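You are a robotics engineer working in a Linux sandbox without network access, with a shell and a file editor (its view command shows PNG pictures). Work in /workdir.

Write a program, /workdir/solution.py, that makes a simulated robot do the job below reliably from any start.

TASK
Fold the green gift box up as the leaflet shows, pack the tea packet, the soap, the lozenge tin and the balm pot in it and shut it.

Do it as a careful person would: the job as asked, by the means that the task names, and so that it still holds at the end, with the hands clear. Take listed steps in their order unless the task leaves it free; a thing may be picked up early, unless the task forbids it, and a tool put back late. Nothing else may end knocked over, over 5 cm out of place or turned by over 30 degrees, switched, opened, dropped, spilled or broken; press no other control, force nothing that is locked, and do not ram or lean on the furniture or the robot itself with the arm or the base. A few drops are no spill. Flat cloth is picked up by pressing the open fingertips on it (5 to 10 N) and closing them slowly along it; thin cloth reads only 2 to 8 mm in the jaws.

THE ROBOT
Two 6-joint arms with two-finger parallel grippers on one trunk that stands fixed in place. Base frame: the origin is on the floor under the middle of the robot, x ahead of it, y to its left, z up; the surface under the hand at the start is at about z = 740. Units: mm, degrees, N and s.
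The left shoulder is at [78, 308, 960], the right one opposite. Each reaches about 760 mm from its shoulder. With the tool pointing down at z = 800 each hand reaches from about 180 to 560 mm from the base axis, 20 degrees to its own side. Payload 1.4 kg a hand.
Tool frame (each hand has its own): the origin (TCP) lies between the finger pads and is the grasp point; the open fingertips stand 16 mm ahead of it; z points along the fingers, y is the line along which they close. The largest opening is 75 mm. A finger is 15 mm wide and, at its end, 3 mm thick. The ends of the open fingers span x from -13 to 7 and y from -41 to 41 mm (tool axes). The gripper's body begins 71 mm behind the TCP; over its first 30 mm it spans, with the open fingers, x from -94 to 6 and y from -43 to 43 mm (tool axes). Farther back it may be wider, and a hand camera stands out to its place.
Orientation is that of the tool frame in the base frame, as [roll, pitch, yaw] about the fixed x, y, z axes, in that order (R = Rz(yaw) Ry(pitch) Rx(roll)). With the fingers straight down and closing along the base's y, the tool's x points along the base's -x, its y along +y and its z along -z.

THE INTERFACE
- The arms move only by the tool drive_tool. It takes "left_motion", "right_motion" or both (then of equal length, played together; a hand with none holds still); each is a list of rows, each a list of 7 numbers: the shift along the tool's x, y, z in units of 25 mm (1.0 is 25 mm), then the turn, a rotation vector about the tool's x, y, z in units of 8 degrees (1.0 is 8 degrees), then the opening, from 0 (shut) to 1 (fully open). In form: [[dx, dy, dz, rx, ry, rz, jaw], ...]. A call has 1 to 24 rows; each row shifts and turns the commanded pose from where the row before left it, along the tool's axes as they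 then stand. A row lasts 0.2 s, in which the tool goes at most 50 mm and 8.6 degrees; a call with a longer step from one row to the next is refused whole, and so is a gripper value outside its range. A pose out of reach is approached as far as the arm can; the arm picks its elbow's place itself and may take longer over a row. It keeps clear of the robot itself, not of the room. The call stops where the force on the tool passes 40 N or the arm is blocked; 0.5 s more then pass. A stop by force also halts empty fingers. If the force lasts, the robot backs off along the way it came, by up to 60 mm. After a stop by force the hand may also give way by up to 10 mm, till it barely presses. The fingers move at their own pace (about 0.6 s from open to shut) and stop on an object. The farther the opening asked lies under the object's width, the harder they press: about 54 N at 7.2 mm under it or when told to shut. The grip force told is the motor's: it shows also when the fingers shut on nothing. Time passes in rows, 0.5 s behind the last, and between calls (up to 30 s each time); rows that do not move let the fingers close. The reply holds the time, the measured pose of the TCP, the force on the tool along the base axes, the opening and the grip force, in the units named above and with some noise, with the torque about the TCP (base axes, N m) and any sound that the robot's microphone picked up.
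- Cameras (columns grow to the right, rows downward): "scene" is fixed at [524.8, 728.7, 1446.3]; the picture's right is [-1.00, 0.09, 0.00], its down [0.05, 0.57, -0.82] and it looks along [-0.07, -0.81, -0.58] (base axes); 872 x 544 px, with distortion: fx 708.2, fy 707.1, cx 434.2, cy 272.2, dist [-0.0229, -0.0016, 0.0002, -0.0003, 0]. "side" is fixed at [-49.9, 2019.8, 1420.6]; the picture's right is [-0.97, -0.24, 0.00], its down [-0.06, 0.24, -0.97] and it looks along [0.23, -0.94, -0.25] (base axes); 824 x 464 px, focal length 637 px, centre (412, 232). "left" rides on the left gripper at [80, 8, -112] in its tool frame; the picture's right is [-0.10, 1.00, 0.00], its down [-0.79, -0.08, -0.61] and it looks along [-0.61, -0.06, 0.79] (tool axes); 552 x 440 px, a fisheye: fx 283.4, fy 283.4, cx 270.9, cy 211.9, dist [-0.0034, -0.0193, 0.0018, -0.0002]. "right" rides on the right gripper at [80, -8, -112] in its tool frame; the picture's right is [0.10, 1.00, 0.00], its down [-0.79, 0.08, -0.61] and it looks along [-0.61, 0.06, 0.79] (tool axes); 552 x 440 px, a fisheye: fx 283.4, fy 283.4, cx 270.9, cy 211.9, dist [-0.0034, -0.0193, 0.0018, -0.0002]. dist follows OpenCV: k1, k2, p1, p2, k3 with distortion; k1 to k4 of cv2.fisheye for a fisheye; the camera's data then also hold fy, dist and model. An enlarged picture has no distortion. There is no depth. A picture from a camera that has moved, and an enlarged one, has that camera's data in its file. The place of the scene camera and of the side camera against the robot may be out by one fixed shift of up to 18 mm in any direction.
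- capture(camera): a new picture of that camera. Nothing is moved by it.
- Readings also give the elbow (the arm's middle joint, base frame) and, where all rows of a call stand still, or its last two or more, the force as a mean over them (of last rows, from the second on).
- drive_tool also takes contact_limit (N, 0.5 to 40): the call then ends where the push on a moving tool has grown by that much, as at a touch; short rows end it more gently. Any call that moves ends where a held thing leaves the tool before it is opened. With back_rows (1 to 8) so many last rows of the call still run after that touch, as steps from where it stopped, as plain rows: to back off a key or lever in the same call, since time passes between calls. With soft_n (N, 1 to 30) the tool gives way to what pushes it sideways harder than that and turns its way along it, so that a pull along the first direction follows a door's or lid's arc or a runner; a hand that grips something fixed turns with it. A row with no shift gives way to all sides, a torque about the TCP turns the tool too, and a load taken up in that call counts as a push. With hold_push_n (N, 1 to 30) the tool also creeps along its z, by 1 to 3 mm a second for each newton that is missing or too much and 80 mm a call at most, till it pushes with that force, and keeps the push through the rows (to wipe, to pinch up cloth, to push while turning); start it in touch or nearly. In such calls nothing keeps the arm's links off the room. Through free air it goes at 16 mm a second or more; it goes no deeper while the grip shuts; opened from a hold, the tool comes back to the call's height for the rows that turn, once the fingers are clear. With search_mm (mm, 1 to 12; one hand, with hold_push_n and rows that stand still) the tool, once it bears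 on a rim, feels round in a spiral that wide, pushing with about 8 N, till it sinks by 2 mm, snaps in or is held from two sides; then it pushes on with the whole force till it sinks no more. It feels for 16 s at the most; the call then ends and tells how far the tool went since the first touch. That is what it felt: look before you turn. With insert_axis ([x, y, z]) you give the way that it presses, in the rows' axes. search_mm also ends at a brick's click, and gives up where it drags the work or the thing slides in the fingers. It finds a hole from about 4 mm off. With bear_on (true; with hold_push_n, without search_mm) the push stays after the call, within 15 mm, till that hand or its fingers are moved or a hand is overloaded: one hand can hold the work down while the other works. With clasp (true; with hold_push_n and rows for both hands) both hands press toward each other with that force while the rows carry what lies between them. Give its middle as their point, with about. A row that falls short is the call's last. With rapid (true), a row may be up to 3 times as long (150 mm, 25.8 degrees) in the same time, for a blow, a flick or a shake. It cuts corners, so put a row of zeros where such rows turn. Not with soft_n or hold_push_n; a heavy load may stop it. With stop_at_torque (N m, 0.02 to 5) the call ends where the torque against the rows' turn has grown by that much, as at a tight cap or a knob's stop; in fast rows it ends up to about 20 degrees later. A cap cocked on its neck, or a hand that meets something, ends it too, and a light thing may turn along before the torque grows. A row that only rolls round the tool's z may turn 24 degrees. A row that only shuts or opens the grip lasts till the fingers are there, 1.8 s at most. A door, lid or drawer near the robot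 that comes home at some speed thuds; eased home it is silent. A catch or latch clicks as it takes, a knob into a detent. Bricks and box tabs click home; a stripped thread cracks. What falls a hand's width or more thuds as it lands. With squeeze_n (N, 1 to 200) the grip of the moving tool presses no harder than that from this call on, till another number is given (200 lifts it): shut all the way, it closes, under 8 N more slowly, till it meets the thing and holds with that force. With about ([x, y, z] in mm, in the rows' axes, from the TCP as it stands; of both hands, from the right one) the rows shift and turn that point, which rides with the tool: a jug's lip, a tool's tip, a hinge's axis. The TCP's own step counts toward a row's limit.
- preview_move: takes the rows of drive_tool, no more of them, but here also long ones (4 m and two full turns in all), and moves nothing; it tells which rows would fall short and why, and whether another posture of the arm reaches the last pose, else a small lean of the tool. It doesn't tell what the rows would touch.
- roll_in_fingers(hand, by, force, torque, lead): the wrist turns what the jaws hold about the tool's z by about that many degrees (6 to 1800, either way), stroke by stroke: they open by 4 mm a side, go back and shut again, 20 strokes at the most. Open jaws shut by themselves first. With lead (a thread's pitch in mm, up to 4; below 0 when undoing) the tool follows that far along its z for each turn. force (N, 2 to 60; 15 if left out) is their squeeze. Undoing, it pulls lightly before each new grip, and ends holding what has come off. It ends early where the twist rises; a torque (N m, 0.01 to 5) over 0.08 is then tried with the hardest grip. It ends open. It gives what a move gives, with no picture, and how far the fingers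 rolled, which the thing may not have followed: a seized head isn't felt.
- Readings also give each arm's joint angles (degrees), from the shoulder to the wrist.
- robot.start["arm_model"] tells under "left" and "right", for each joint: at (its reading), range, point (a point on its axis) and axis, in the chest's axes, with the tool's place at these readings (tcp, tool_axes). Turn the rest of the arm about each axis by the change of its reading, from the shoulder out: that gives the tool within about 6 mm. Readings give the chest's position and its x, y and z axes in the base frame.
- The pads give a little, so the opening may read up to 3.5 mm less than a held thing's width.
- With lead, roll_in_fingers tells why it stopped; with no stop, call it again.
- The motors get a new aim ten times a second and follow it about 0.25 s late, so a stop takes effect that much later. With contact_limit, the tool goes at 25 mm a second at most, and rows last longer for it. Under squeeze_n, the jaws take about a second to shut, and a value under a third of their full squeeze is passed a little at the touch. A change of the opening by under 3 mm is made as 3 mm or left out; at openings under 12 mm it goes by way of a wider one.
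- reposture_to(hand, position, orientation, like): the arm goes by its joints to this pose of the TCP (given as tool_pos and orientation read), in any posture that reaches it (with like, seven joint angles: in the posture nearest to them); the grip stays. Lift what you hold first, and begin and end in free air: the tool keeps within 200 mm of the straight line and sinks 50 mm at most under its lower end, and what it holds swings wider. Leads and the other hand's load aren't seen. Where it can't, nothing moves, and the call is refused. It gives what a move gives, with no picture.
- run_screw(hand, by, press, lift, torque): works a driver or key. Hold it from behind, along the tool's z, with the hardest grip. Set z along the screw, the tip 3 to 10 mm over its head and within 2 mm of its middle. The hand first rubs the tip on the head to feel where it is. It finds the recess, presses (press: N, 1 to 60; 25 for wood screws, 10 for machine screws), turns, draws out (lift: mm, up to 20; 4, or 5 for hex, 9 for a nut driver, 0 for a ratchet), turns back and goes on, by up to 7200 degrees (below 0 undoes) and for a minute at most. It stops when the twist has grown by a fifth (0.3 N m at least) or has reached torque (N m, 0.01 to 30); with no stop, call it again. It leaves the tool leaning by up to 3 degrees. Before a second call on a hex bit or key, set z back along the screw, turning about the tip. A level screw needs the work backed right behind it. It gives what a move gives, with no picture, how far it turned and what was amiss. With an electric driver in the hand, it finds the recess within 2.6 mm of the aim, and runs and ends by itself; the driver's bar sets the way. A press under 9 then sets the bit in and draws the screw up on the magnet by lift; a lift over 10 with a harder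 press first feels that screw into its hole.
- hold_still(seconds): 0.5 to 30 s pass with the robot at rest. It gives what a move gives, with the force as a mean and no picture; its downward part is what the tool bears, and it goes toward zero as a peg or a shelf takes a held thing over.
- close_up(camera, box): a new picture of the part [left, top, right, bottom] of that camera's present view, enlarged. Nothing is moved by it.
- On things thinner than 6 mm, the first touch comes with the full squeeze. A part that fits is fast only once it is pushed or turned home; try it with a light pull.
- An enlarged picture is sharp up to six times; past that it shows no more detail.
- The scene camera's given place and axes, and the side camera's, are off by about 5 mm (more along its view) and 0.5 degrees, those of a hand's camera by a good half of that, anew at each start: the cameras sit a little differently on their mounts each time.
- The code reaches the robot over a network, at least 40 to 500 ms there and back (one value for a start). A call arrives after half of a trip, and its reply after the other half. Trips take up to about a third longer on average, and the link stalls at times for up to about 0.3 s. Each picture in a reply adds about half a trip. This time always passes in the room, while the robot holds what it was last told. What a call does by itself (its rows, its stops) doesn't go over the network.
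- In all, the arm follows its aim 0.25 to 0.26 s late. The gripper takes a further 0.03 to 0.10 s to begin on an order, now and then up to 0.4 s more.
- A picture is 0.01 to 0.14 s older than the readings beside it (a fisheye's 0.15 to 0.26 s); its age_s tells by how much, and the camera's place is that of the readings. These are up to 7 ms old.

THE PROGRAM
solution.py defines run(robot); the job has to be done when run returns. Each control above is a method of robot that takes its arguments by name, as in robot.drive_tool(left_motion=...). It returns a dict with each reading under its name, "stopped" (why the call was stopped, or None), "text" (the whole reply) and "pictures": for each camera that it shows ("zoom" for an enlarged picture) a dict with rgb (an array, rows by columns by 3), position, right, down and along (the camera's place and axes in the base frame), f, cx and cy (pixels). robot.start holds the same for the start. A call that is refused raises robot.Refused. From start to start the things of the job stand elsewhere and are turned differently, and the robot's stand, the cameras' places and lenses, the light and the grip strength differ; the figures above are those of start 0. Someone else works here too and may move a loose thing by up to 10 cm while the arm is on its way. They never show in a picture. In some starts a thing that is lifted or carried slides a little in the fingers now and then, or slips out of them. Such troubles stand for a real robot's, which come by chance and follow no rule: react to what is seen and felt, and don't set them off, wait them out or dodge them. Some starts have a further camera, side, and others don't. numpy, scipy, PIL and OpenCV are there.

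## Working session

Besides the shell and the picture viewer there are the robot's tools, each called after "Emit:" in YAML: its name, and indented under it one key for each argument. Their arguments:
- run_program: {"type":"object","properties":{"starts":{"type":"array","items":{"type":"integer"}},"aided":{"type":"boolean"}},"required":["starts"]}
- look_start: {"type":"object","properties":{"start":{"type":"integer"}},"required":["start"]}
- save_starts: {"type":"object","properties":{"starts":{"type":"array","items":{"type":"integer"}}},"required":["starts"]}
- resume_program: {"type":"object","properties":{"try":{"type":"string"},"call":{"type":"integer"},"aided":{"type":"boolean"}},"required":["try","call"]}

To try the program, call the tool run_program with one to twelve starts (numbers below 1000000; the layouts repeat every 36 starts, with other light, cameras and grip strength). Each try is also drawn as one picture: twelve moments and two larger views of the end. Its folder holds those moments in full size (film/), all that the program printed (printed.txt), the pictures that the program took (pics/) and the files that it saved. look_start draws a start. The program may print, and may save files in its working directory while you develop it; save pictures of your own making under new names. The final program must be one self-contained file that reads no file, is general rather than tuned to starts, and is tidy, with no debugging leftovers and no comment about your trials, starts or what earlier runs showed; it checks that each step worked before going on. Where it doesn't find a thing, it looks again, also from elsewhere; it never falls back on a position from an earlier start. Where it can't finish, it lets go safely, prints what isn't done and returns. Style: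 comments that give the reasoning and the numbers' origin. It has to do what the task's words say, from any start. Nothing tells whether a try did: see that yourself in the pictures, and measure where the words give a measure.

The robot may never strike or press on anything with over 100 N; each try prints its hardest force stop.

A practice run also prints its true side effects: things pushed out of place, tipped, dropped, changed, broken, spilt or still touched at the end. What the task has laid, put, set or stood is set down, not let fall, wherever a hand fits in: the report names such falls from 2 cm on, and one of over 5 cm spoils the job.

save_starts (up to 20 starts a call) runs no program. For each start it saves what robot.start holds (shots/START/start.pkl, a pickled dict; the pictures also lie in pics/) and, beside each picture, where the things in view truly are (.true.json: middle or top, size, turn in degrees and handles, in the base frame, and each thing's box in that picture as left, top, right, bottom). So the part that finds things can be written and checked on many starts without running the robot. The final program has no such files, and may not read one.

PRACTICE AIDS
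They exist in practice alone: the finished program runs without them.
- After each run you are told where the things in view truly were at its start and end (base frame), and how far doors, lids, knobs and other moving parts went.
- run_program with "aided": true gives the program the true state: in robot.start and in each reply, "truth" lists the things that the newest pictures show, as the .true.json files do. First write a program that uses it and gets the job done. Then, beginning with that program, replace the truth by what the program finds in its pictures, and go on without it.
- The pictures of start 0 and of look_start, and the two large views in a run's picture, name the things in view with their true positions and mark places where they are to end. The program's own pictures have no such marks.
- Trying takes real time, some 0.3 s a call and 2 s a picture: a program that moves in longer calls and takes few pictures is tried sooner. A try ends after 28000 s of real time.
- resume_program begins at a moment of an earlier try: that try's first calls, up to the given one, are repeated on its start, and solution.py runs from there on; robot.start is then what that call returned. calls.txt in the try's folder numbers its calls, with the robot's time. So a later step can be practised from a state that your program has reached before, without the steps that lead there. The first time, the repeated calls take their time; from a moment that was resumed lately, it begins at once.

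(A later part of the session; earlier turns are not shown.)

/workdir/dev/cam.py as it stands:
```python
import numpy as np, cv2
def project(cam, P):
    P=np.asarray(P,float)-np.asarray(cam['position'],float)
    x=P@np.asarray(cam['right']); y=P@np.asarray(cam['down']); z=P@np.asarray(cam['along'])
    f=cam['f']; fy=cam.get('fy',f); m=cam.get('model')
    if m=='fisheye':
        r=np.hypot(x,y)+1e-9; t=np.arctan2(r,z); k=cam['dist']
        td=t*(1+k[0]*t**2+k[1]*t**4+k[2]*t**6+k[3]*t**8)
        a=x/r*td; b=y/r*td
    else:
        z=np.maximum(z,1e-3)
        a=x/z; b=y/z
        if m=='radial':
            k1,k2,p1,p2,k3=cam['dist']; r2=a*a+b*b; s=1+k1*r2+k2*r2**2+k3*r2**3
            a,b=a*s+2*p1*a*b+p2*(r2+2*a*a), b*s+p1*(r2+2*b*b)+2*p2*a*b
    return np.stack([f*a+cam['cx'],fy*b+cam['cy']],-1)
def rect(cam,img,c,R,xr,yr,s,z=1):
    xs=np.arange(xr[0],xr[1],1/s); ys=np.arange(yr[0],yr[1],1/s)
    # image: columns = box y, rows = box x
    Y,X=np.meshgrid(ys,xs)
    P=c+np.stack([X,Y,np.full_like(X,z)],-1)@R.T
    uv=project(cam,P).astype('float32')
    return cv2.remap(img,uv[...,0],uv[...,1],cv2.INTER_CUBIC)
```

View /tmp/a.png

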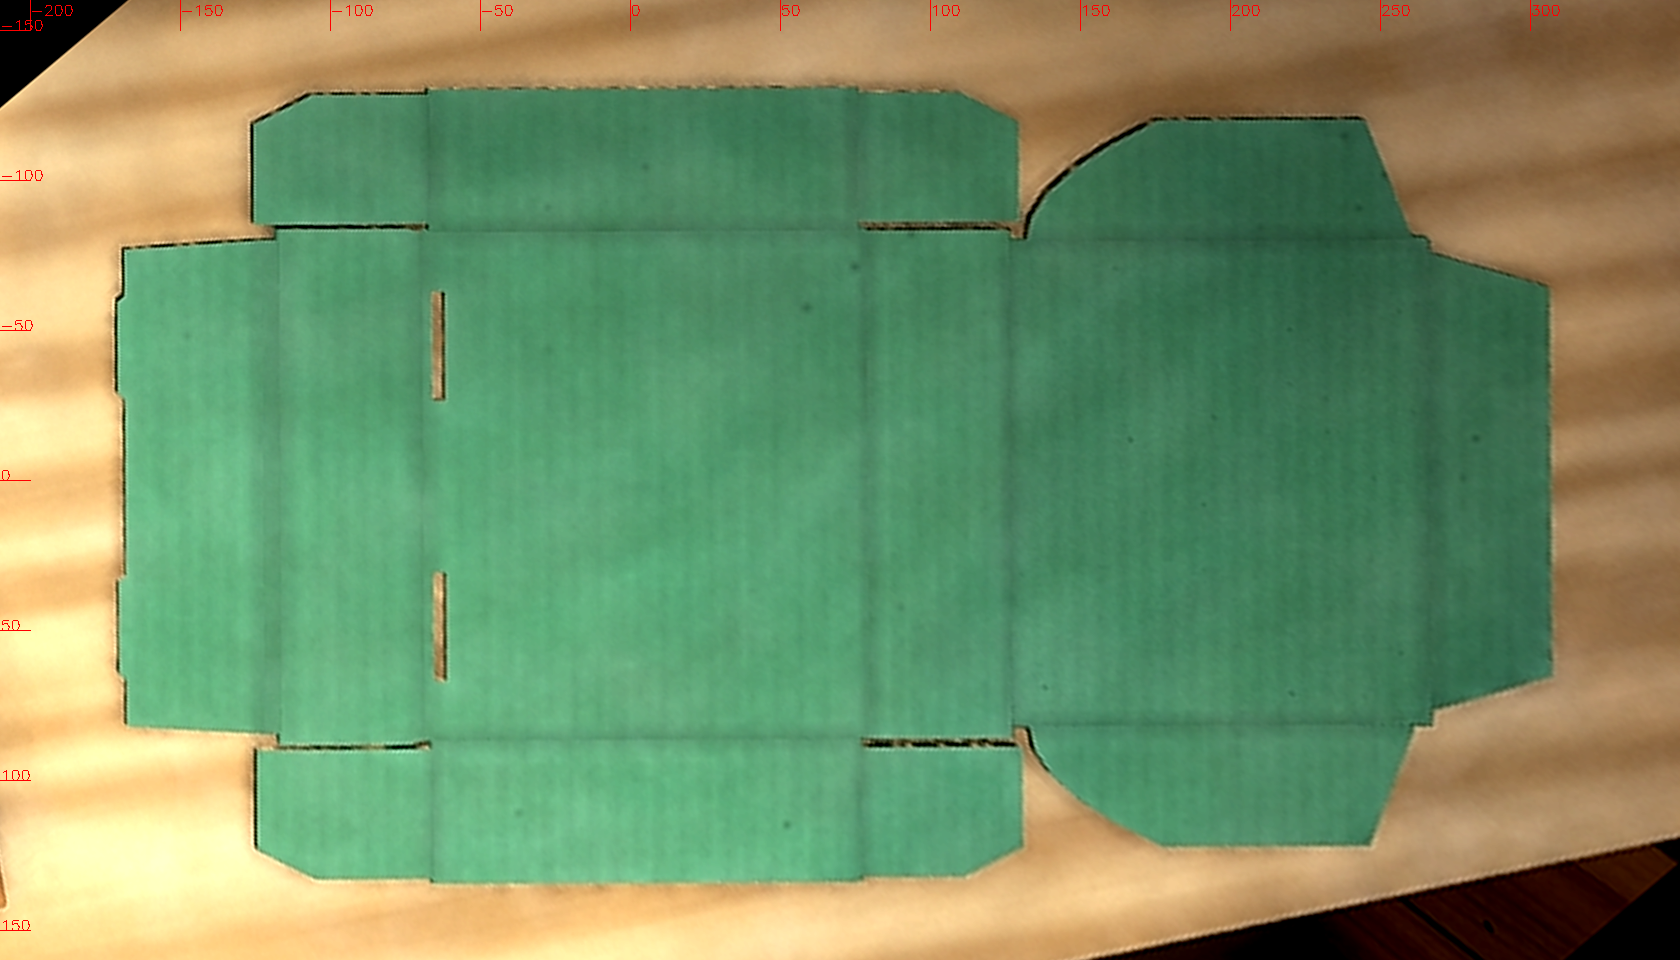

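```bash
cd /workdir; pip list 2>/dev/null | head -40; which gcc g++ cc
cat > solution.py <<'E'
import numpy as np, cv2, json
from scipy.spatial.transform import Rotation as Rot
def show(r,h='right'):
    print(r['t'],r[h+'_tool_pos'],r[h+'_orientation'],r[h+'_wrist_force'],r[h+'_gripper_width'],r['stopped'],list(r['pictures']), len(r.get('truth',[])))
def run(robot):
    show(robot.start)
    r=robot.drive_tool(right_motion=[[0,0,0,0,0,0,1]]*2); show(r); print(r['text']); print([k for k in r])
    for i in range(3):
        r=robot.drive_tool(right_motion=[[0,0,0,0,0,0,1]]*2); show(r)
    for i in range(3):
        r=robot.drive_tool(right_motion=[[0,0,1,0,0,0,1]]*2); show(r)
    for i in range(6):
        r=robot.drive_tool(right_motion=[[0,2/25,0,0,0,0,1]]); show(r)
    for i in range(6):
        r=robot.drive_tool(right_motion=[[0,-2/25,0,0,0,0,1]]); show(r)
    for i in range(6):
        r=robot.drive_tool(right_motion=[[0,0,-2/25,0,0,0,1]]); show(r)
    for i in range(6):
        r=robot.drive_tool(right_motion=[[0,0,2/25,0,0,0,1]]); show(r)
    for i in range(6):
        r=robot.drive_tool(right_motion=[[2/25,0,0,0,0,0,1]]); show(r)
    for i in range(6):
        r=robot.drive_tool(right_motion=[[-2/25,0,0,0,0,0,1]]); show(r)
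    r=robot.preview_move(right_motion=[[-20,0,0,0,0,0,1]]); print(r)
    r=robot.capture(camera='right'); print(r['text'],[k for k in r])
    r=robot.capture(camera='scene')
E
```

```text
which: no gcc in (/usr/local/sbin:/usr/local/bin:/usr/sbin:/usr/bin:/sbin:/bin)
which: no g++ in (/usr/local/sbin:/usr/local/bin:/usr/sbin:/usr/bin:/sbin:/bin)
which: no cc in (/usr/local/sbin:/usr/local/bin:/usr/sbin:/usr/bin:/sbin:/bin)
```

Emit:
run_program:
  starts: [4]
  aided: true

```text
start 4: the program ran to its end; ended at 37 s after 46 calls; force stops 0; side effects: none; picture: runs/005_start4/film.png
truly, at the start (base frame, mm): green gift box middle [470.0, -253.0, 741.0], turned 168.0 degrees; tea packet middle [423.0, 41.0, 758.0], turned -90.0 degrees; green gift box inside top [469.0, -254.0, 742.0], turned 168.0 degrees; soap middle [426.0, 137.0, 758.0], turned -90.0 degrees; lozenge tin middle [509.0, 135.0, 757.0], turned -90.0 degrees; balm pot middle [507.0, 39.0, 757.0], turned -92.0 degrees; goods board middle [466.0, 88.0, 744.0], turned -92.0 degrees; green gift box right side middle [361.0, -230.0, 741.0], turned to 0.0 degrees (shut 90.0, open 0.0); green gift box right front ear middle [382.0, -130.0, 741.0], turned to -0.0 degrees (shut 90.0, open 0.0); green gift box right back ear middle [341.0, -327.0, 741.0], turned to 0.0 degrees (shut 90.0, open 0.0); green gift box front wall middle [490.0, -155.0, 741.0], turned to -0.0 degrees (shut 90.0, open 0.0); green gift box wall top middle [495.0, -128.0, 741.0], turned to -0.0 degrees (shut 90.0, open 0.0); green gift box inner wall middle [501.0, -102.0, 741.0], turned to -0.0 degrees (shut 90.0, open 0.0); green gift box back wall middle [449.0, -350.0, 741.0], turned to -0.0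 degrees (shut 90.0, open 0.0); green gift box right lid wing middle [330.0, -427.0, 741.0], turned to 0.0 degrees (shut 90.0, open 0.0); green gift box lid middle [430.0, -444.0, 741.0], turned to 0.0 degrees (shut 90.0, open 0.0)
truly, at the end (base frame, mm): green gift box middle [470.0, -253.0, 741.0], turned 168.0 degrees; tea packet middle [423.0, 41.0, 758.0], turned -90.0 degrees; green gift box inside top [469.0, -254.0, 742.0], turned 168.0 degrees; soap middle [426.0, 137.0, 758.0], turned -90.0 degrees; lozenge tin middle [509.0, 135.0, 757.0], turned -90.0 degrees; balm pot middle [507.0, 39.0, 757.0], turned -92.0 degrees; green gift box right side middle [361.0, -230.0, 741.0], turned to 0.0 degrees (shut 90.0, open 0.0); green gift box right front ear middle [382.0, -130.0, 741.0], turned to -0.0 degrees (shut 90.0, open 0.0); green gift box right back ear middle [341.0, -327.0, 741.0], turned to 0.0 degrees (shut 90.0, open 0.0); green gift box front wall middle [490.0, -155.0, 741.0], turned to -0.0 degrees (shut 90.0, open 0.0); green gift box wall top middle [495.0, -128.0, 741.0], turned to -0.0 degrees (shut 90.0, open 0.0); green gift box inner wall middle [501.0, -102.0, 741.0], turned to -0.0 degrees (shut 90.0, open 0.0); goods board middle [466.0, 88.0, 744.0], turned -92.0 degrees; green gift box back wall middle [449.0, -350.0, 741.0], turned to -0.0 degrees (shut 90.0, open 0.0); green gift box right lid wing middle [330.0, -427.0, 741.0], turned to 0.0 degrees (shut 90.0, open 0.0); green gift box lid middle [430.0, -444.0, 741.0], turned to 0.0 degrees (shut 90.0, open 0.0)
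truly, parts that move: green gift box right side turns from 90 (shut) to 0 (open) degrees: 0 at the start, 0 to 0 on the way, 0 at the end; green gift box right front ear turns from 90 (shut) to 0 (open) degrees: -0 at the start, -0 to -0 on the way, -0 at the end; green gift box right back ear turns from 90 (shut) to 0 (open) degrees: 0 at the start, 0 to 0 on the way, 0 at the end; green gift box front wall turns from 90 (shut) to 0 (open) degrees: -0 at the start, -0 to -0 on the way, -0 at the end; green gift box wall top turns from 90 (shut) to 0 (open) degrees: -0 at the start, -0 to -0 on the way, -0 at the end; green gift box inner wall turns from 90 (shut) to 0 (open) degrees: -0 at the start, -0 to -0 on the way, -0 at the end; green gift box back wall turns from 90 (shut) to 0 (open) degrees: -0 at the start, -0 to -0 on the way, -0 at the end; green gift box right lid wing turns from 90 (shut) to 0 (open) degrees: 0 at the start, 0 to 0 on the way, 0 at the end
.0], 'yaw': 168.0}, {'name': 'soap', 'centre': [426.0, 137.0, 758.0], 'size': [60.0, 42.0, 20.0], 'yaw': -90.0, 'tilt': 0, 'foot_top_z': [748.0, 768.0]}, {'name': 'lozenge tin', 'centre': [509.0, 135.0, 757.0], 'size': [58.0, 38.0, 18.0], 'yaw': -90.0, 'tilt': 0, 'foot_top_z': [748.0, 766.0]}, {'name': 'balm pot', 'centre': [507.0, 39.0, 757.0], 'size': [46.0, 46.0, 19.0], 'yaw': -92.0, 'tilt': 0, 'foot_top_z': [748.0, 767.0]}, {'name': 'green gift box right side', 'centre': [361.0, -230.0, 741.0], 'moves': 'turns', 'axis': [0.2, 0.98, 0.0], 'pivot': [385.0, -235.0, 741.0], 'now': 0.0, 'shut_open': [90.0, 0.0]}, {'name': 'green gift box right front ear', 'centre': [382.0, -130.0, 741.0], 'handles': [[391.0, -109.0, 741.0]], 'moves': 'turns', 'axis': [0.98, -0.2, 0.0], 'pivot': [376.0, -159.0, 741.0],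 'now': -0.0, 'shut_open': [90.0, 0.0]}, {'name': 'green gift box right back ear', 'centre': [341.0, -327.0, 741.0], 'handles': [[341.0, -348.0, 741.0]], 'moves': 'turns', 'axis': [-0.98, 0.2, 0.0], 'pivot': [346.0, -301.0, 741.0], 'now': 0.0, 'shut_open': [90.0, 0.0]}, {'name': 'green gift box front wall', 'centre': [490.0, -155.0, 741.0], 'moves': 'turns', 'axis': [0.98, -0.2, 0.0], 'pivot': [485.0, -179.0, 741.0], 'now': -0.0, 'shut_open': [90.0, 0.0]}, {'name': 'green gift box wall top', 'centre': [495.0, -128.0, 741.0], 'moves': 'turns', 'axis': [0.98, -0.2, 0.0], 'pivot': [495.0, -131.0, 741.0], 'now': -0.0, 'shut_open': [90.0, 0.0]}, {'name': 'green gift box inner wall', 'centre': [501.0, -102.0, 741.0], 'handles': [[504.0, -86.0, 741.0]], 'moves': 'turns', 'axis': [0.98, -0.2, 0.0], 'pivot': [496.0, -125.0, 741.0], 'now': -0.0, 'shut_open': [90.0, 0.0]}, {'name': 'goods board', 'centre': [466.0, 88.0, 744.0], 'size': [200.0, 170.0, 8.0], 'yaw': -92.0, 'tilt': 0, 'foot_top_z': [740.0, 748.0]}, {'name': 'green gift box back wall', 'centre': [449.0, -350.0, 741.0], 'moves': 'turns', 'axis': [-0.98, 0.2, 0.0], 'pivot': [454.0, -327.0, 741.0], 'now': -0.0, 'shut_open': [90.0, 0.0]}, {'name': 'green gift box right lid wing', 'centre': [330.0, -427.0, 741.0], 'handles': [[314.0, -435.0, 741.0]], 'moves': 'turns', 'axis': [0.2, 0.98, 0.0], 'pivot': [349.0, -427.0, 741.0], 'now': 0.0, 'shut_open': [90.0, 0.0]}, {'name': 'green gift box lid', 'centre': [430.0, -444.0, 741.0], 'moves': 'turns', 'axis': [-0.98, 0.2, 0.0], 'pivot': [444.0, -374.0, 741.0], 'now': 0.0, 'shut_open': [90.0, 0.0]}], 'pictures': {}}
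taken ['stopped', 'text', 'taken', 'truth', 'pictures']
```

```bash
cd /workdir; d=$(ls -d runs/* | tail -1); cut -c1-1500 $d/printed.txt; ls $d/pics
```

```text
0.0 [287.2, -170.2, 995.4] [179.6, -0.1, 179.9] [0.0, 0.3, 0.2] 75.0 None ['scene', 'right', 'left', 'side'] 16
1.1 [287.4, -170.2, 995.4] [179.6, -0.1, 179.9] [-0.6, -0.7, 0.0] 75.0 None [] 16
t: 1.1
left_tool_pos: [315.4, 111.7, 952.6]
left_orientation: [-179.3, 0.5, 179.9]
left_wrist_force: [0.7, 0.2, 0.0]
left_mean force: [0.17, -0.13, -0.04]
left_moment: [0.0, 0.01, 0.01]
left_gripper_width: 75.0
left_finger_force: 0.1
left_joint angles: [32.0, 17.4, 0.0, 90.6, 71.2, 89.6, 31.9]
left_elbow: [144.0, 247.1, 1212.0]
right_tool_pos: [287.4, -170.2, 995.4]
right_orientation: [179.6, -0.1, 179.9]
right_wrist_force: [-0.6, -0.7, 0.0]
right_mean force: [0.0, 0.09, 0.01]
right_moment: [0.0, 0.01, 0.0]
right_gripper_width: 75.0
right_finger_force: 0.0
right_joint angles: [25.3, 6.2, 0.0, 94.6, 79.2, 89.6, 25.4]
right_elbow: [104.0, -279.1, 1222.1]
right joints allow a turn about the tool's z of: [90.0, -150.0]
chest position: [0.1, -0.0, 960.1]
chest axes: [[1.0, 0.0, 0.0], [0.0, 1.0, 0.0], [0.0, 0.0, 1.0]]
['stopped', 'text', 't', 'left_tool_pos', 'left_orientation', 'left_wrist_force', 'left_mean force', 'left_moment', 'left_gripper_width', 'left_finger_force', 'left_joint angles', 'left_elbow', 'right_tool_pos', 'right_orientation', 'right_wrist_force', 'right_mean force', 'right_moment', 'right_gripper_width', 'right_finger_force', 'right_joint angles', 'right_elbow', "right joints allow a turn about the tool's z of", 'chest position', 'chest axes', 'truth', 'pictures']
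2.0 [287.4, -170.2, 995.4] [179.6, -0.1, 179.9] [0.4, 0.0, 0.5] 75.0 None [] 16
3.0 [287.4, -170.2, 995.4] [179.6, -0.1, 179.9] [0.4, 0.6, 0.8] 75.0 None [] 16
4.0 [287.4, -170.2, 995.4] [179.6, -0.1, 179.9] [-0.6, -0.4, 0.1] 75.0 None [] 16
5.0 [287.4, -169.3, 948.0] [179.5, 0.3, -180.0] [1.1, 1.3, 2.6] 75.0 None [] 16
6.1 [288.4, -169.0, 896.1] [179.5, 0.2, 179.9] [0.8, 1.4, 2.0] 75.0 None [] 16
7.0 [288.7, -169.8, 847.0] [179.5, 0.3, 179.8] [1.6, 2.3, 1.4] 75.0 None [] 16
7.9 [287.0, -168.3, 846.4] [179.6, -0.1, 179.9] [-4.1, -2.3, -0.3] 75.0 None [] 16
8.7 [286.6, -166.5, 845.8] [179.6, 0.0, 180.0] [0.7, -0.9, 1.1] 75.0 None [] 16
9.5 [285.9, -164.4, 845.7] [179.6, -0.2, 180.0] [-1.5, -1.4, -2.0] 75.0 None [] 16
10.3 [286.5, -162.2, 845.2] [179.6, -0.1, 180.0] [-1.1, -1.4, 0.7] 75.0 None [] 16
11.1 [287.0, -160.5, 845.5] [179.5, 0.0, 180.0] [-0.5, -2.0, -0.3] 75.0 None [] 16
11.9 [287.5, -158.0, 846.0] [179.5, 0.0, 180.0] [-1.9, -0.6, -0.1] 75.0 None [] 16
12.8 [288.3, -158.8, 846.2] [179.5, 0.1, 179.9] [-0.1, 0.2, 0.6] 75.0 None [] 16
13.6 [288.2, -159.3, 846.1] [179.5, 0.1, 179.8] [0.5, 1.4, 0.2] 75.0 None [] 16
14.4 [288.2, -161.5, 845.8] [179.6, 0.0, 179.9] [4.6, 3.4, 0.3] 75.0 None [] 16
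15.2 [287.8, -163.9, 844.7] [179.7, -0.2, 179.8] [1.4, -0.3, 0.1] 75.0 None [] 16
16.0 [286.1, -166.4, 844.2] [179.8, -0.4, 179.9] [0.7, 0.8, -1.0] 75.0 None [] 16
16.8 [286.2, -168.2, 844.4] [179.7, -0.3, 179.8] [2.1, 1.3, -0.9] 75.0 None [] 16
17.6 [286.4, -168.0, 845.0] [179.7, -0.3, 179.8] [0.9, 1.3, -1.2] 75.0 None [] 16
18.4 [285.6, -168.3, 846.5] [179.8, -0.4, 179.9] [3.1, 2.5, -1.4] 75.0 None [] 16
19.2 [285.2, -168.6, 848.4] [179.8, -0.4, 179.8] [0.8, 0.7, -2.0] 75.0 None [] 16
20.0 [285.6, -168.4, 850.9] [179.8, -0.5, 179.8] [-1.2, -0.1, -1.4] 75.0 None [] 16
20.8 [285.2, -168.6, 852.7] [179.8, -0.4, 179.8] [0.4, 0.2, -1.4] 75.0 None [] 16
21.6 [285.2, -168.6, 855.2] [179.8, -0.4, 179.8] [0.3, 0.2, -0.9] 75.0 None [] 16
22.4 [285.9, -168.9, 854.8] [179.7, -0.3, 179.9] [-1.5, -0.9, -0.2] 75.0 None [] 16
23.2 [287.2, -168.7, 854.6] [179.6, 0.0, 179.9] [-0.4, -0.4, 0.3] 75.0 None [] 16
24.0 [288.1, -168.4, 853.6] [179.5, 0.2, 179.9] [-0.4, 0.8, -0.3] 75.0 None [] 16
24.8 [286.9, -169.1, 851.1] [179.6, 0.1, 179.9] [-0.5, 0.4, 0.6] 75.0 None [] 16
25.6 [286.9, -169.3, 848.9] [179.6, 0.1, 179.9] [-0.2, 0.7, 0.8] 75.0 None [] 16
26.4 [287.4, -169.1, 846.5] [179.6, 0.0, 179.9] [-0.3, 0.2, 0.1] 75.0 None [] 16
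27.2 [284.6, -170.0, 844.5] [179.7, -0.2, 179.9] [0.7, 0.5, -0.6] 75.0 None [] 16
28.0 [282.7, -169.5, 844.2] [179.8, -0.4, 180.0] [5.7, 2.3, -1.6] 75.0 None [] 16
28.9 [281.1, -169.6, 844.6] [179.8, -0.4, 180.0] [3.7, 1.3, -1.2] 75.0 None [] 16
29.7 [280.0, -170.8, 844.0] [179.8, -0.4, 179.8] [3.7, 1.9, -1.2] 75.0 None [] 16
30.5 [277.3, -170.3, 843.6] [179.8, -0.4, -180.0] [-0.9, -1.7, -1.0] 75.0 None [] 16
31.3 [275.1, -170.0, 844.7] [179.7, -0.4, -180.0] [3.1, 1.4, 0.0] 75.0 None [] 16
32.1 [275.9, -169.6, 844.9] [179.7, -0.3, 180.0] [-1.4, -0.8, -1.0] 75.0 None [] 16
32.9 [277.9, -169.4, 845.1] [179.6, -0.1, 179.9] [-2.8, -1.3, 0.3] 75.0 None [] 16
33.7 [280.4, -168.5, 845.2] [179.6, 0.0, 179.9] [-1.2, -0.7, 0.4] 75.0 None [] 16
34.5 [282.6, -168.7, 845.5] [179.5, 0.1, 179.9] [-1.2, -0.2, 1.1] 75.0 None [] 16
35.3 [284.2, -167.7, 845.9] [179.5, 0.1, 179.9] [-1.3, 0.0, 0.0] 75.0 None [] 16
36.1 [286.5, -168.6, 845.7] [179.6, 0.0, 179.9] [-1.7, -1.3, -0.2] 75.0 None [] 16
{'stopped': None, 'text': 'right hand would fall short: row 1 (row 1: joint 4 at its end (1 is at the shoulder); short by 266.0 mm and 0.0 degrees; no clear posture reaches the last pose from here)', 'right hand would fall short': 'row 1 (row 1: joint 4 at its end (1 is at the shoulder); short by 266.0 mm and 0.0 degrees; no clear posture reaches the last pose from here)', 'truth': [{'name': 'green gift box', 'centre': [470.0, -253.0, 741.0], 'size': [172.0, 151.0, 2.0], 'yaw': 168.0, 'tilt': 0, 'foot_top_z': [740.0, 742.0]}, {'name': 'tea packet', 'centre': [423.0, 41.0, 758.0], 'size': [66.0, 46.0, 20.0], 'yaw': -90.0, 'tilt': 0, 'foot_top_z': [748.0, 768.0]}, {'name': 'green gift box inside', 'top': [469.0, -254.0, 742.0], 'size': [146.0, 116.0], 'yaw': 168.0}, {'name': 'soap', 'centre': [426.0, 137.0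, 758.0], 'size': [60.0, 42.0, 20.0], 'yaw': -90.0, 'tilt': 0, 'foot_top_z': [748.0, 768.0]}, {'name': 'lozenge tin', 'centre': [509.0, 135.0, 757.0], 'size': [58.0, 38.0, 18.0], 'yaw': -90.0, 'tilt': 0, 'foot_top_z': [748.0, 766.0]}, {'name': 'balm pot', 'centre': [507.0, 39.0, 757.0], 'size': [46.0, 46.0, 19.0], 'yaw': -92.0, 'tilt': 0, 'foot_top_z': [748.0, 767.0]}, {'name': 'green gift box right side', 'centre': [361.0, -230.0, 741.0], 'moves': 'turns', 'axis': [0.2, 0.98, 0.0], 'pivot': [385.0, -235.0, 741.0], 'now': 0.0, 'shut_open': [90.0, 0.0]}, {'name': 'green gift box right front ear', 'centre': [382.0, -130.0, 741.0], 'handles': [[391.0, -109.0, 741.0]], 'moves': 't
taken ['stopped', 'text', 'taken', 'truth', 'pictures']
000_left.json
000_left.png
000_right.json
000_right.png
000_scene.json
000_scene.png
000_side.json
000_side.png
051_right.json
051_right.png
052_scene.json
052_scene.png
```

```bash
cd /workdir/dev; cat > base.py <<'E'
import numpy as np, cv2, json, pickle
from scipy.spatial.transform import Rotation as Rot
LOG=open('log.txt','w')
np.set_printoptions(precision=1,suppress=True,linewidth=200)
def log(*a):
    print(*a,file=LOG); LOG.flush()
def unit(v):
    v=np.asarray(v,float); return v/np.linalg.norm(v)
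def rv(v): return Rot.from_rotvec(np.radians(np.asarray(v,float))).as_matrix()
def vr(R): return np.degrees(Rot.from_matrix(R).as_rotvec())
def pose(p,R=np.eye(3)):
    T=np.eye(4); T[:3,:3]=R; T[:3,3]=p; return T
def axes(z,y=None,x=None):
    z=unit(z)
    if y is not None:
        x=unit(np.cross(y,z)); y=np.cross(z,x)
    else:
        y=unit(np.cross(z,x)); x=np.cross(y,z)
    return np.stack([x,y,z],1)
def project(cam, P):
    P=np.asarray(P,float)-np.asarray(cam['position'],float)
    x=P@np.asarray(cam['right']); y=P@np.asarray(cam['down']); z=P@np.asarray(cam['along'])
    f=cam['f']; fy=cam.get('fy',f); m=cam.get('model')
    if m=='fisheye':
        r=np.hypot(x,y)+1e-9; t=np.arctan2(r,z); k=cam['dist']
        td=t*(1+k[0]*t**2+k[1]*t**4+k[2]*t**6+k[3]*t**8)
        a=x/r*td; b=y/r*td
    else:
        z=np.maximum(z,1e-3)
        a=x/z; b=y/z
        if m=='radial':
            k1,k2,p1,p2,k3=cam['dist']; r2=a*a+b*b; s=1+k1*r2+k2*r2**2+k3*r2**3
            a,b=a*s+2*p1*a*b+p2*(r2+2*a*a), b*s+p1*(r2+2*b*b)+2*p2*a*b
    return np.stack([f*a+cam['cx'],fy*b+cam['cy']],-1)
class Rig:
    def __init__(s,robot):
        s.robot=robot; s.r=robot.start; s.truth=robot.start.get('truth'); s.n=0
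        s.cmd={h:s.read(h) for h in('left','right')}
        s.jaw={h:min(1,s.r[h+'_gripper_width']/75) for h in('left','right')}
        s.scene=robot.start['pictures'].get('scene')
    def read(s,h):
        return pose(s.r[h+'_tool_pos'],Rot.from_euler('xyz',s.r[h+'_orientation'],degrees=True).as_matrix())
    def take(s,r):
        if 't' in r: s.r=r
        if 'truth' in r: s.truth=r['truth']
        return r
    def rows(s,h,way,step,turn):
        T=s.cmd[h]; jaw=s.jaw[h]; out=[]
        for w in way:
            T1,j1=w if isinstance(w,tuple) else (w,jaw)
            if T1 is None: T1=T
            d=T1[:3,3]-T[:3,3]; a=vr(T[:3,:3].T@T1[:3,:3])
            n=max(1,int(np.ceil(max(np.linalg.norm(d)/step,np.linalg.norm(a)/turn)-1e-6)))
            for i in range(n):
                out.append((pose(T[:3,3]+d*(i+1)/n,T[:3,:3]@rv(a*(i+1)/n)),j1))
            T,jaw=T1,j1
        return out
    def go(s,left=None,right=None,step=40,turn=8,**kw):
        P={h:s.rows(h,w if isinstance(w,list) else [w],step,turn) for h,w in(('left',left),('right',right)) if w is not None}
        n=max(map(len,P.values()))
        for h in P: P[h]+=[P[h][-1]]*(n-len(P[h]))
        for i in range(0,n,24):
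            arg={}
            for h in P:
                rows=[]
                for T,j in P[h][i:i+24]:
                    D=np.linalg.inv(s.cmd[h])@T
                    rows.append([*map(float,D[:3,3]/25),*map(float,vr(D[:3,:3])/8),float(j)])
                    s.cmd[h]=T; s.jaw[h]=j
                arg[h+'_motion']=rows
            r=s.take(s.robot.drive_tool(**arg,**kw))
            if r['stopped']:
                log('  STOP',r['stopped'])
                for h in P: s.cmd[h]=s.read(h)
                break
        return r
    def thing(s,n):
        for t in s.truth:
            if t['name']==n or t['name']=='green gift box '+n: return t
    def angles(s):
        return ' '.join(''.join(w[0] for w in t['name'].split()[3:])+f":{t['now']:.0f}" for t in sorted(s.truth,key=lambda t:t['name']) if 'now' in t)
    def show(s,tag,h='right'):
        b=s.thing('green gift box') if s.truth else None
        log(tag,s.r['t'],np.array(s.r[h+'_tool_pos']),'cmd-rd',s.cmd[h][:3,3]-s.r[h+'_tool_pos'],'F',np.array(s.r[h+'_wrist_force']),'w',s.r[h+'_gripper_width'],s.r[h+'_finger_force'],*(('|',b['centre'],b['yaw'],b['tilt'],s.angles()) if b else ()))
    def snap(s,name,cam='scene',at=None,rad=150):
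        if at is None: r=s.robot.capture(camera=cam); p=r['pictures'][cam]
        else:
            c=s.scene; uv=project(c,at); k=c['f']*rad/np.linalg.norm(at-c['position'])
            b=[max(0,uv[0]-k),max(0,uv[1]-k*.625),min(871,uv[0]+k),min(543,uv[1]+k*.625)]
            r=s.robot.close_up(camera=cam,box=[int(v) for v in b]); p=r['pictures']['zoom']
        s.take(r)
        cv2.imwrite(f'{name}.png',p['rgb'][:,:,::-1])
        pickle.dump(dict(cam={k:v for k,v in p.items() if k!='rgb'},r={k:v for k,v in s.r.items() if k not in('pictures',)},truth=s.truth),open(f'{name}.pkl','wb'))
        return p
E
cat > e1.py <<'E'
def run(robot):
    g=Rig(robot)
    p=np.array([380,260,950.]); d=unit(p-g.scene['position'])
    for nm,R in [('y',axes(np.array([0,0,-1])+d*d[2],y=-d)),('x',axes(np.array([0,0,-1])+d*d[2],x=-d))]:
        g.go(left=(pose(p,R),1)); g.show(nm,'left')
        c=p-R[:,2]*70-R[:,0]*20
        g.snap(nm+'_open',at=c,rad=200)
        g.snap(nm+'_tip',at=p-R[:,2]*25,rad=90)
        g.snap(nm+'_hand',cam='left')
        g.go(left=[(None,0)]*4)
        g.snap(nm+'_shut',at=c,rad=200)
        g.snap(nm+'_tips',at=p-R[:,2]*25,rad=90)
        g.snap(nm+'_hands',cam='left')
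E
cat > mk <<'E'
#!/bin/bash
cd /workdir/dev; cat "$@" > ../solution.py; python3 -m py_compile ../solution.py
E
cat > lg <<'E'
#!/bin/bash
cd /workdir; for d in $(ls -d runs/* | sort -V | tail -${1:-1}); do echo "== $d"; cut -c1-${2:-260} $d/log.txt; tail -5 $d/printed.txt; done
E
chmod +x mk lg; ./mk base.py e1.py
```

```text
(no output)
```

Emit:
run_program:
  starts: [0]

```text
start 0: the program ran to its end; ended at 11 s after 16 calls; force stops 0; side effects: none; picture: runs/006_start0/film.png
truly, at the start (base frame, mm): green gift box middle [407.0, -266.0, 741.0], turned -169.0 degrees; tea packet middle [459.0, 7.0, 758.0], turned -89.0 degrees; green gift box inside top [408.0, -267.0, 742.0], turned -169.0 degrees; soap middle [462.0, 103.0, 758.0], turned -89.0 degrees; lozenge tin middle [546.0, 100.0, 757.0], turned -89.0 degrees; balm pot middle [543.0, 4.0, 757.0], turned -91.0 degrees; green gift box front wall middle [389.0, -168.0, 741.0], turned to -0.0 degrees (shut 90.0, open 0.0); green gift box wall top middle [384.0, -141.0, 741.0], turned to -0.0 degrees (shut 90.0, open 0.0); green gift box right front ear middle [280.0, -186.0, 741.0], turned to -0.0 degrees (shut 90.0, open 0.0); green gift box inner wall middle [379.0, -115.0, 741.0], turned to -0.0 degrees (shut 90.0, open 0.0); green gift box right side middle [299.0, -286.0, 741.0], turned to -0.0 degrees (shut 90.0, open 0.0); green gift box left front ear middle [497.0, -145.0, 741.0], turned to -0.0 degrees (shut 90.0, open 0.0); green gift box left side middle [516.0, -246.0, 741.0], turned to 0.0 degrees (shut 90.0, open 0.0); green gift box back wall middle [426.0, -364.0, 741.0], turned to -0.0 degrees (shut 90.0, open 0.0); green gift box right back ear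 middle [317.0, -384.0, 741.0], turned to 0.0 degrees (shut 90.0, open 0.0); green gift box left back ear middle [534.0, -343.0, 741.0], turned to 0.0 degrees (shut 90.0, open 0.0)
truly, at the end (base frame, mm): green gift box middle [407.0, -266.0, 741.0], turned -169.0 degrees; tea packet middle [459.0, 7.0, 758.0], turned -89.0 degrees; green gift box inside top [408.0, -267.0, 742.0], turned -169.0 degrees; soap middle [462.0, 103.0, 758.0], turned -89.0 degrees; lozenge tin middle [546.0, 100.0, 757.0], turned -89.0 degrees; balm pot middle [543.0, 4.0, 757.0], turned -91.0 degrees; green gift box front wall middle [389.0, -168.0, 741.0], turned to -0.0 degrees (shut 90.0, open 0.0); green gift box wall top middle [384.0, -141.0, 741.0], turned to -0.0 degrees (shut 90.0, open 0.0); green gift box right front ear middle [280.0, -186.0, 741.0], turned to -0.0 degrees (shut 90.0, open 0.0); green gift box inner wall middle [379.0, -115.0, 741.0], turned to -0.0 degrees (shut 90.0, open 0.0); green gift box right side middle [299.0, -286.0, 741.0], turned to -0.0 degrees (shut 90.0, open 0.0); green gift box left front ear middle [497.0, -145.0, 741.0], turned to -0.0 degrees (shut 90.0, open 0.0); green gift box left side middle [516.0, -246.0, 741.0], turned to 0.0 degrees (shut 90.0, open 0.0); green gift box back wall middle [426.0, -364.0, 741.0], turned to -0.0 degrees (shut 90.0, open 0.0); green gift box right back ear middle [317.0, -384.0, 741.0], turned to 0.0 degrees (shut 90.0, open 0.0); goods board middle [503.0, 53.0, 744.0], turned -91.0 degrees
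truly, parts that move: green gift box front wall turns from 90 (shut) to 0 (open) degrees: -0 at the start, -0 to -0 on the way, -0 at the end; green gift box wall top turns from 90 (shut) to 0 (open) degrees: -0 at the start, -0 to -0 on the way, -0 at the end; green gift box right front ear turns from 90 (shut) to 0 (open) degrees: -0 at the start, -0 to -0 on the way, -0 at the end; green gift box inner wall turns from 90 (shut) to 0 (open) degrees: -0 at the start, -0 to -0 on the way, -0 at the end; green gift box right side turns from 90 (shut) to 0 (open) degrees: -0 at the start, -0 to -0 on the way, -0 at the end; green gift box left front ear turns from 90 (shut) to 0 (open) degrees: -0 at the start, -0 to -0 on the way, -0 at the end; green gift box left side turns from 90 (shut) to 0 (open) degrees: 0 at the start, 0 to 0 on the way, 0 at the end; green gift box back wall turns from 90 (shut) to 0 (open) degrees: -0 at the start, -0 to -0 on the way, -0 at the end
```

```bash
cd /workdir/dev; ./lg; cat > mos.py <<'E'
import sys,glob,cv2,numpy as np,os,re
# usage: mos.py [run] pattern... -> /tmp/a.png
a=sys.argv[1:]
runs=sorted(glob.glob('/workdir/runs/*'),key=lambda d:int(os.path.basename(d).split('_')[0]))
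d=runs[-1]
if a and re.fullmatch(r'-?\d+',a[0]):
    k=int(a.pop(0)); d=runs[k] if k<0 else [r for r in runs if int(os.path.basename(r).split('_')[0])==k][0]
cols=int(os.environ.get('C',3)); W=int(os.environ.get('W',1740))//cols; G=float(os.environ.get('G',.75))
fs=[f for p in a for f in sorted(glob.glob(f'{d}/{p}.png'))]
ims=[]
for f in fs:
    im=cv2.imread(f); H=int(W*.625); s=min(W/im.shape[1],H/im.shape[0])
    im=cv2.resize(im,None,fx=s,fy=s,interpolation=cv2.INTER_AREA); o=np.zeros((H,W,3),'uint8'); o[:im.shape[0],:im.shape[1]]=(255*(im[:H,:W]/255.)**G)
    cv2.putText(o,os.path.basename(f)[:-4],(4,16),0,.55,(0,255,255),1); ims.append(o)
while len(ims)%cols: ims.append(np.zeros_like(ims[0]))
cv2.imwrite('/tmp/a.png',np.vstack([np.hstack(ims[i:i+cols]) for i in range(0,len(ims),cols)]))
E
python3 - <<'E'
import pickle,cv2,numpy as np,glob
from cam import project
from scipy.spatial.transform import Rotation as Rot
d=sorted(glob.glob('/workdir/runs/*'))[-1]
out=[]
for n,ax in [('y_open',0),('x_open',1),('x_shut',1)]:
    k=pickle.load(open(f'{d}/{n}.pkl','rb')); im=cv2.imread(f'{d}/{n}.png')
    R=Rot.from_euler('xyz',k['r']['left_orientation'],degrees=True).as_matrix(); p=np.array(k['r']['left_tool_pos'])
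    s=2.3
    U,Z=np.meshgrid(np.arange(-140,110,1/s),np.arange(-200,40,1/s))
    P=p+U[...,None]*R[:,ax]+Z[...,None]*R[:,2]
    uv=project(k['cam'],P).astype('f4'); o=cv2.remap(im,uv[...,0],uv[...,1],cv2.INTER_CUBIC)
    o=(255*(o/255.)**.6).astype('uint8')
    for u in range(-120,110,20):
        for z in range(-200,40,20): cv2.circle(o,(int((u+140)*s),int((z+200)*s)),3 if u==0 and z==0 else 1,(0,0,255),-1)
    out.append(o)
cv2.imwrite('/tmp/b.png',np.hstack(out))
E
python3 mos.py y_tip x_tip x_tips y_hand y_hands y_open
```

```text
== runs/006_start0
y 1.8 [379.8 260.5 949.5] cmd-rd [ 0.2 -0.5  0.5] F [ 2.1 -0.8  0.3] w 75.0 0.0
x 7.9 [380.9 260.5 948.5] cmd-rd [-0.9 -0.5  1.5] F [ 1.2  0.1 -0.3] w 75.0 0.1
```

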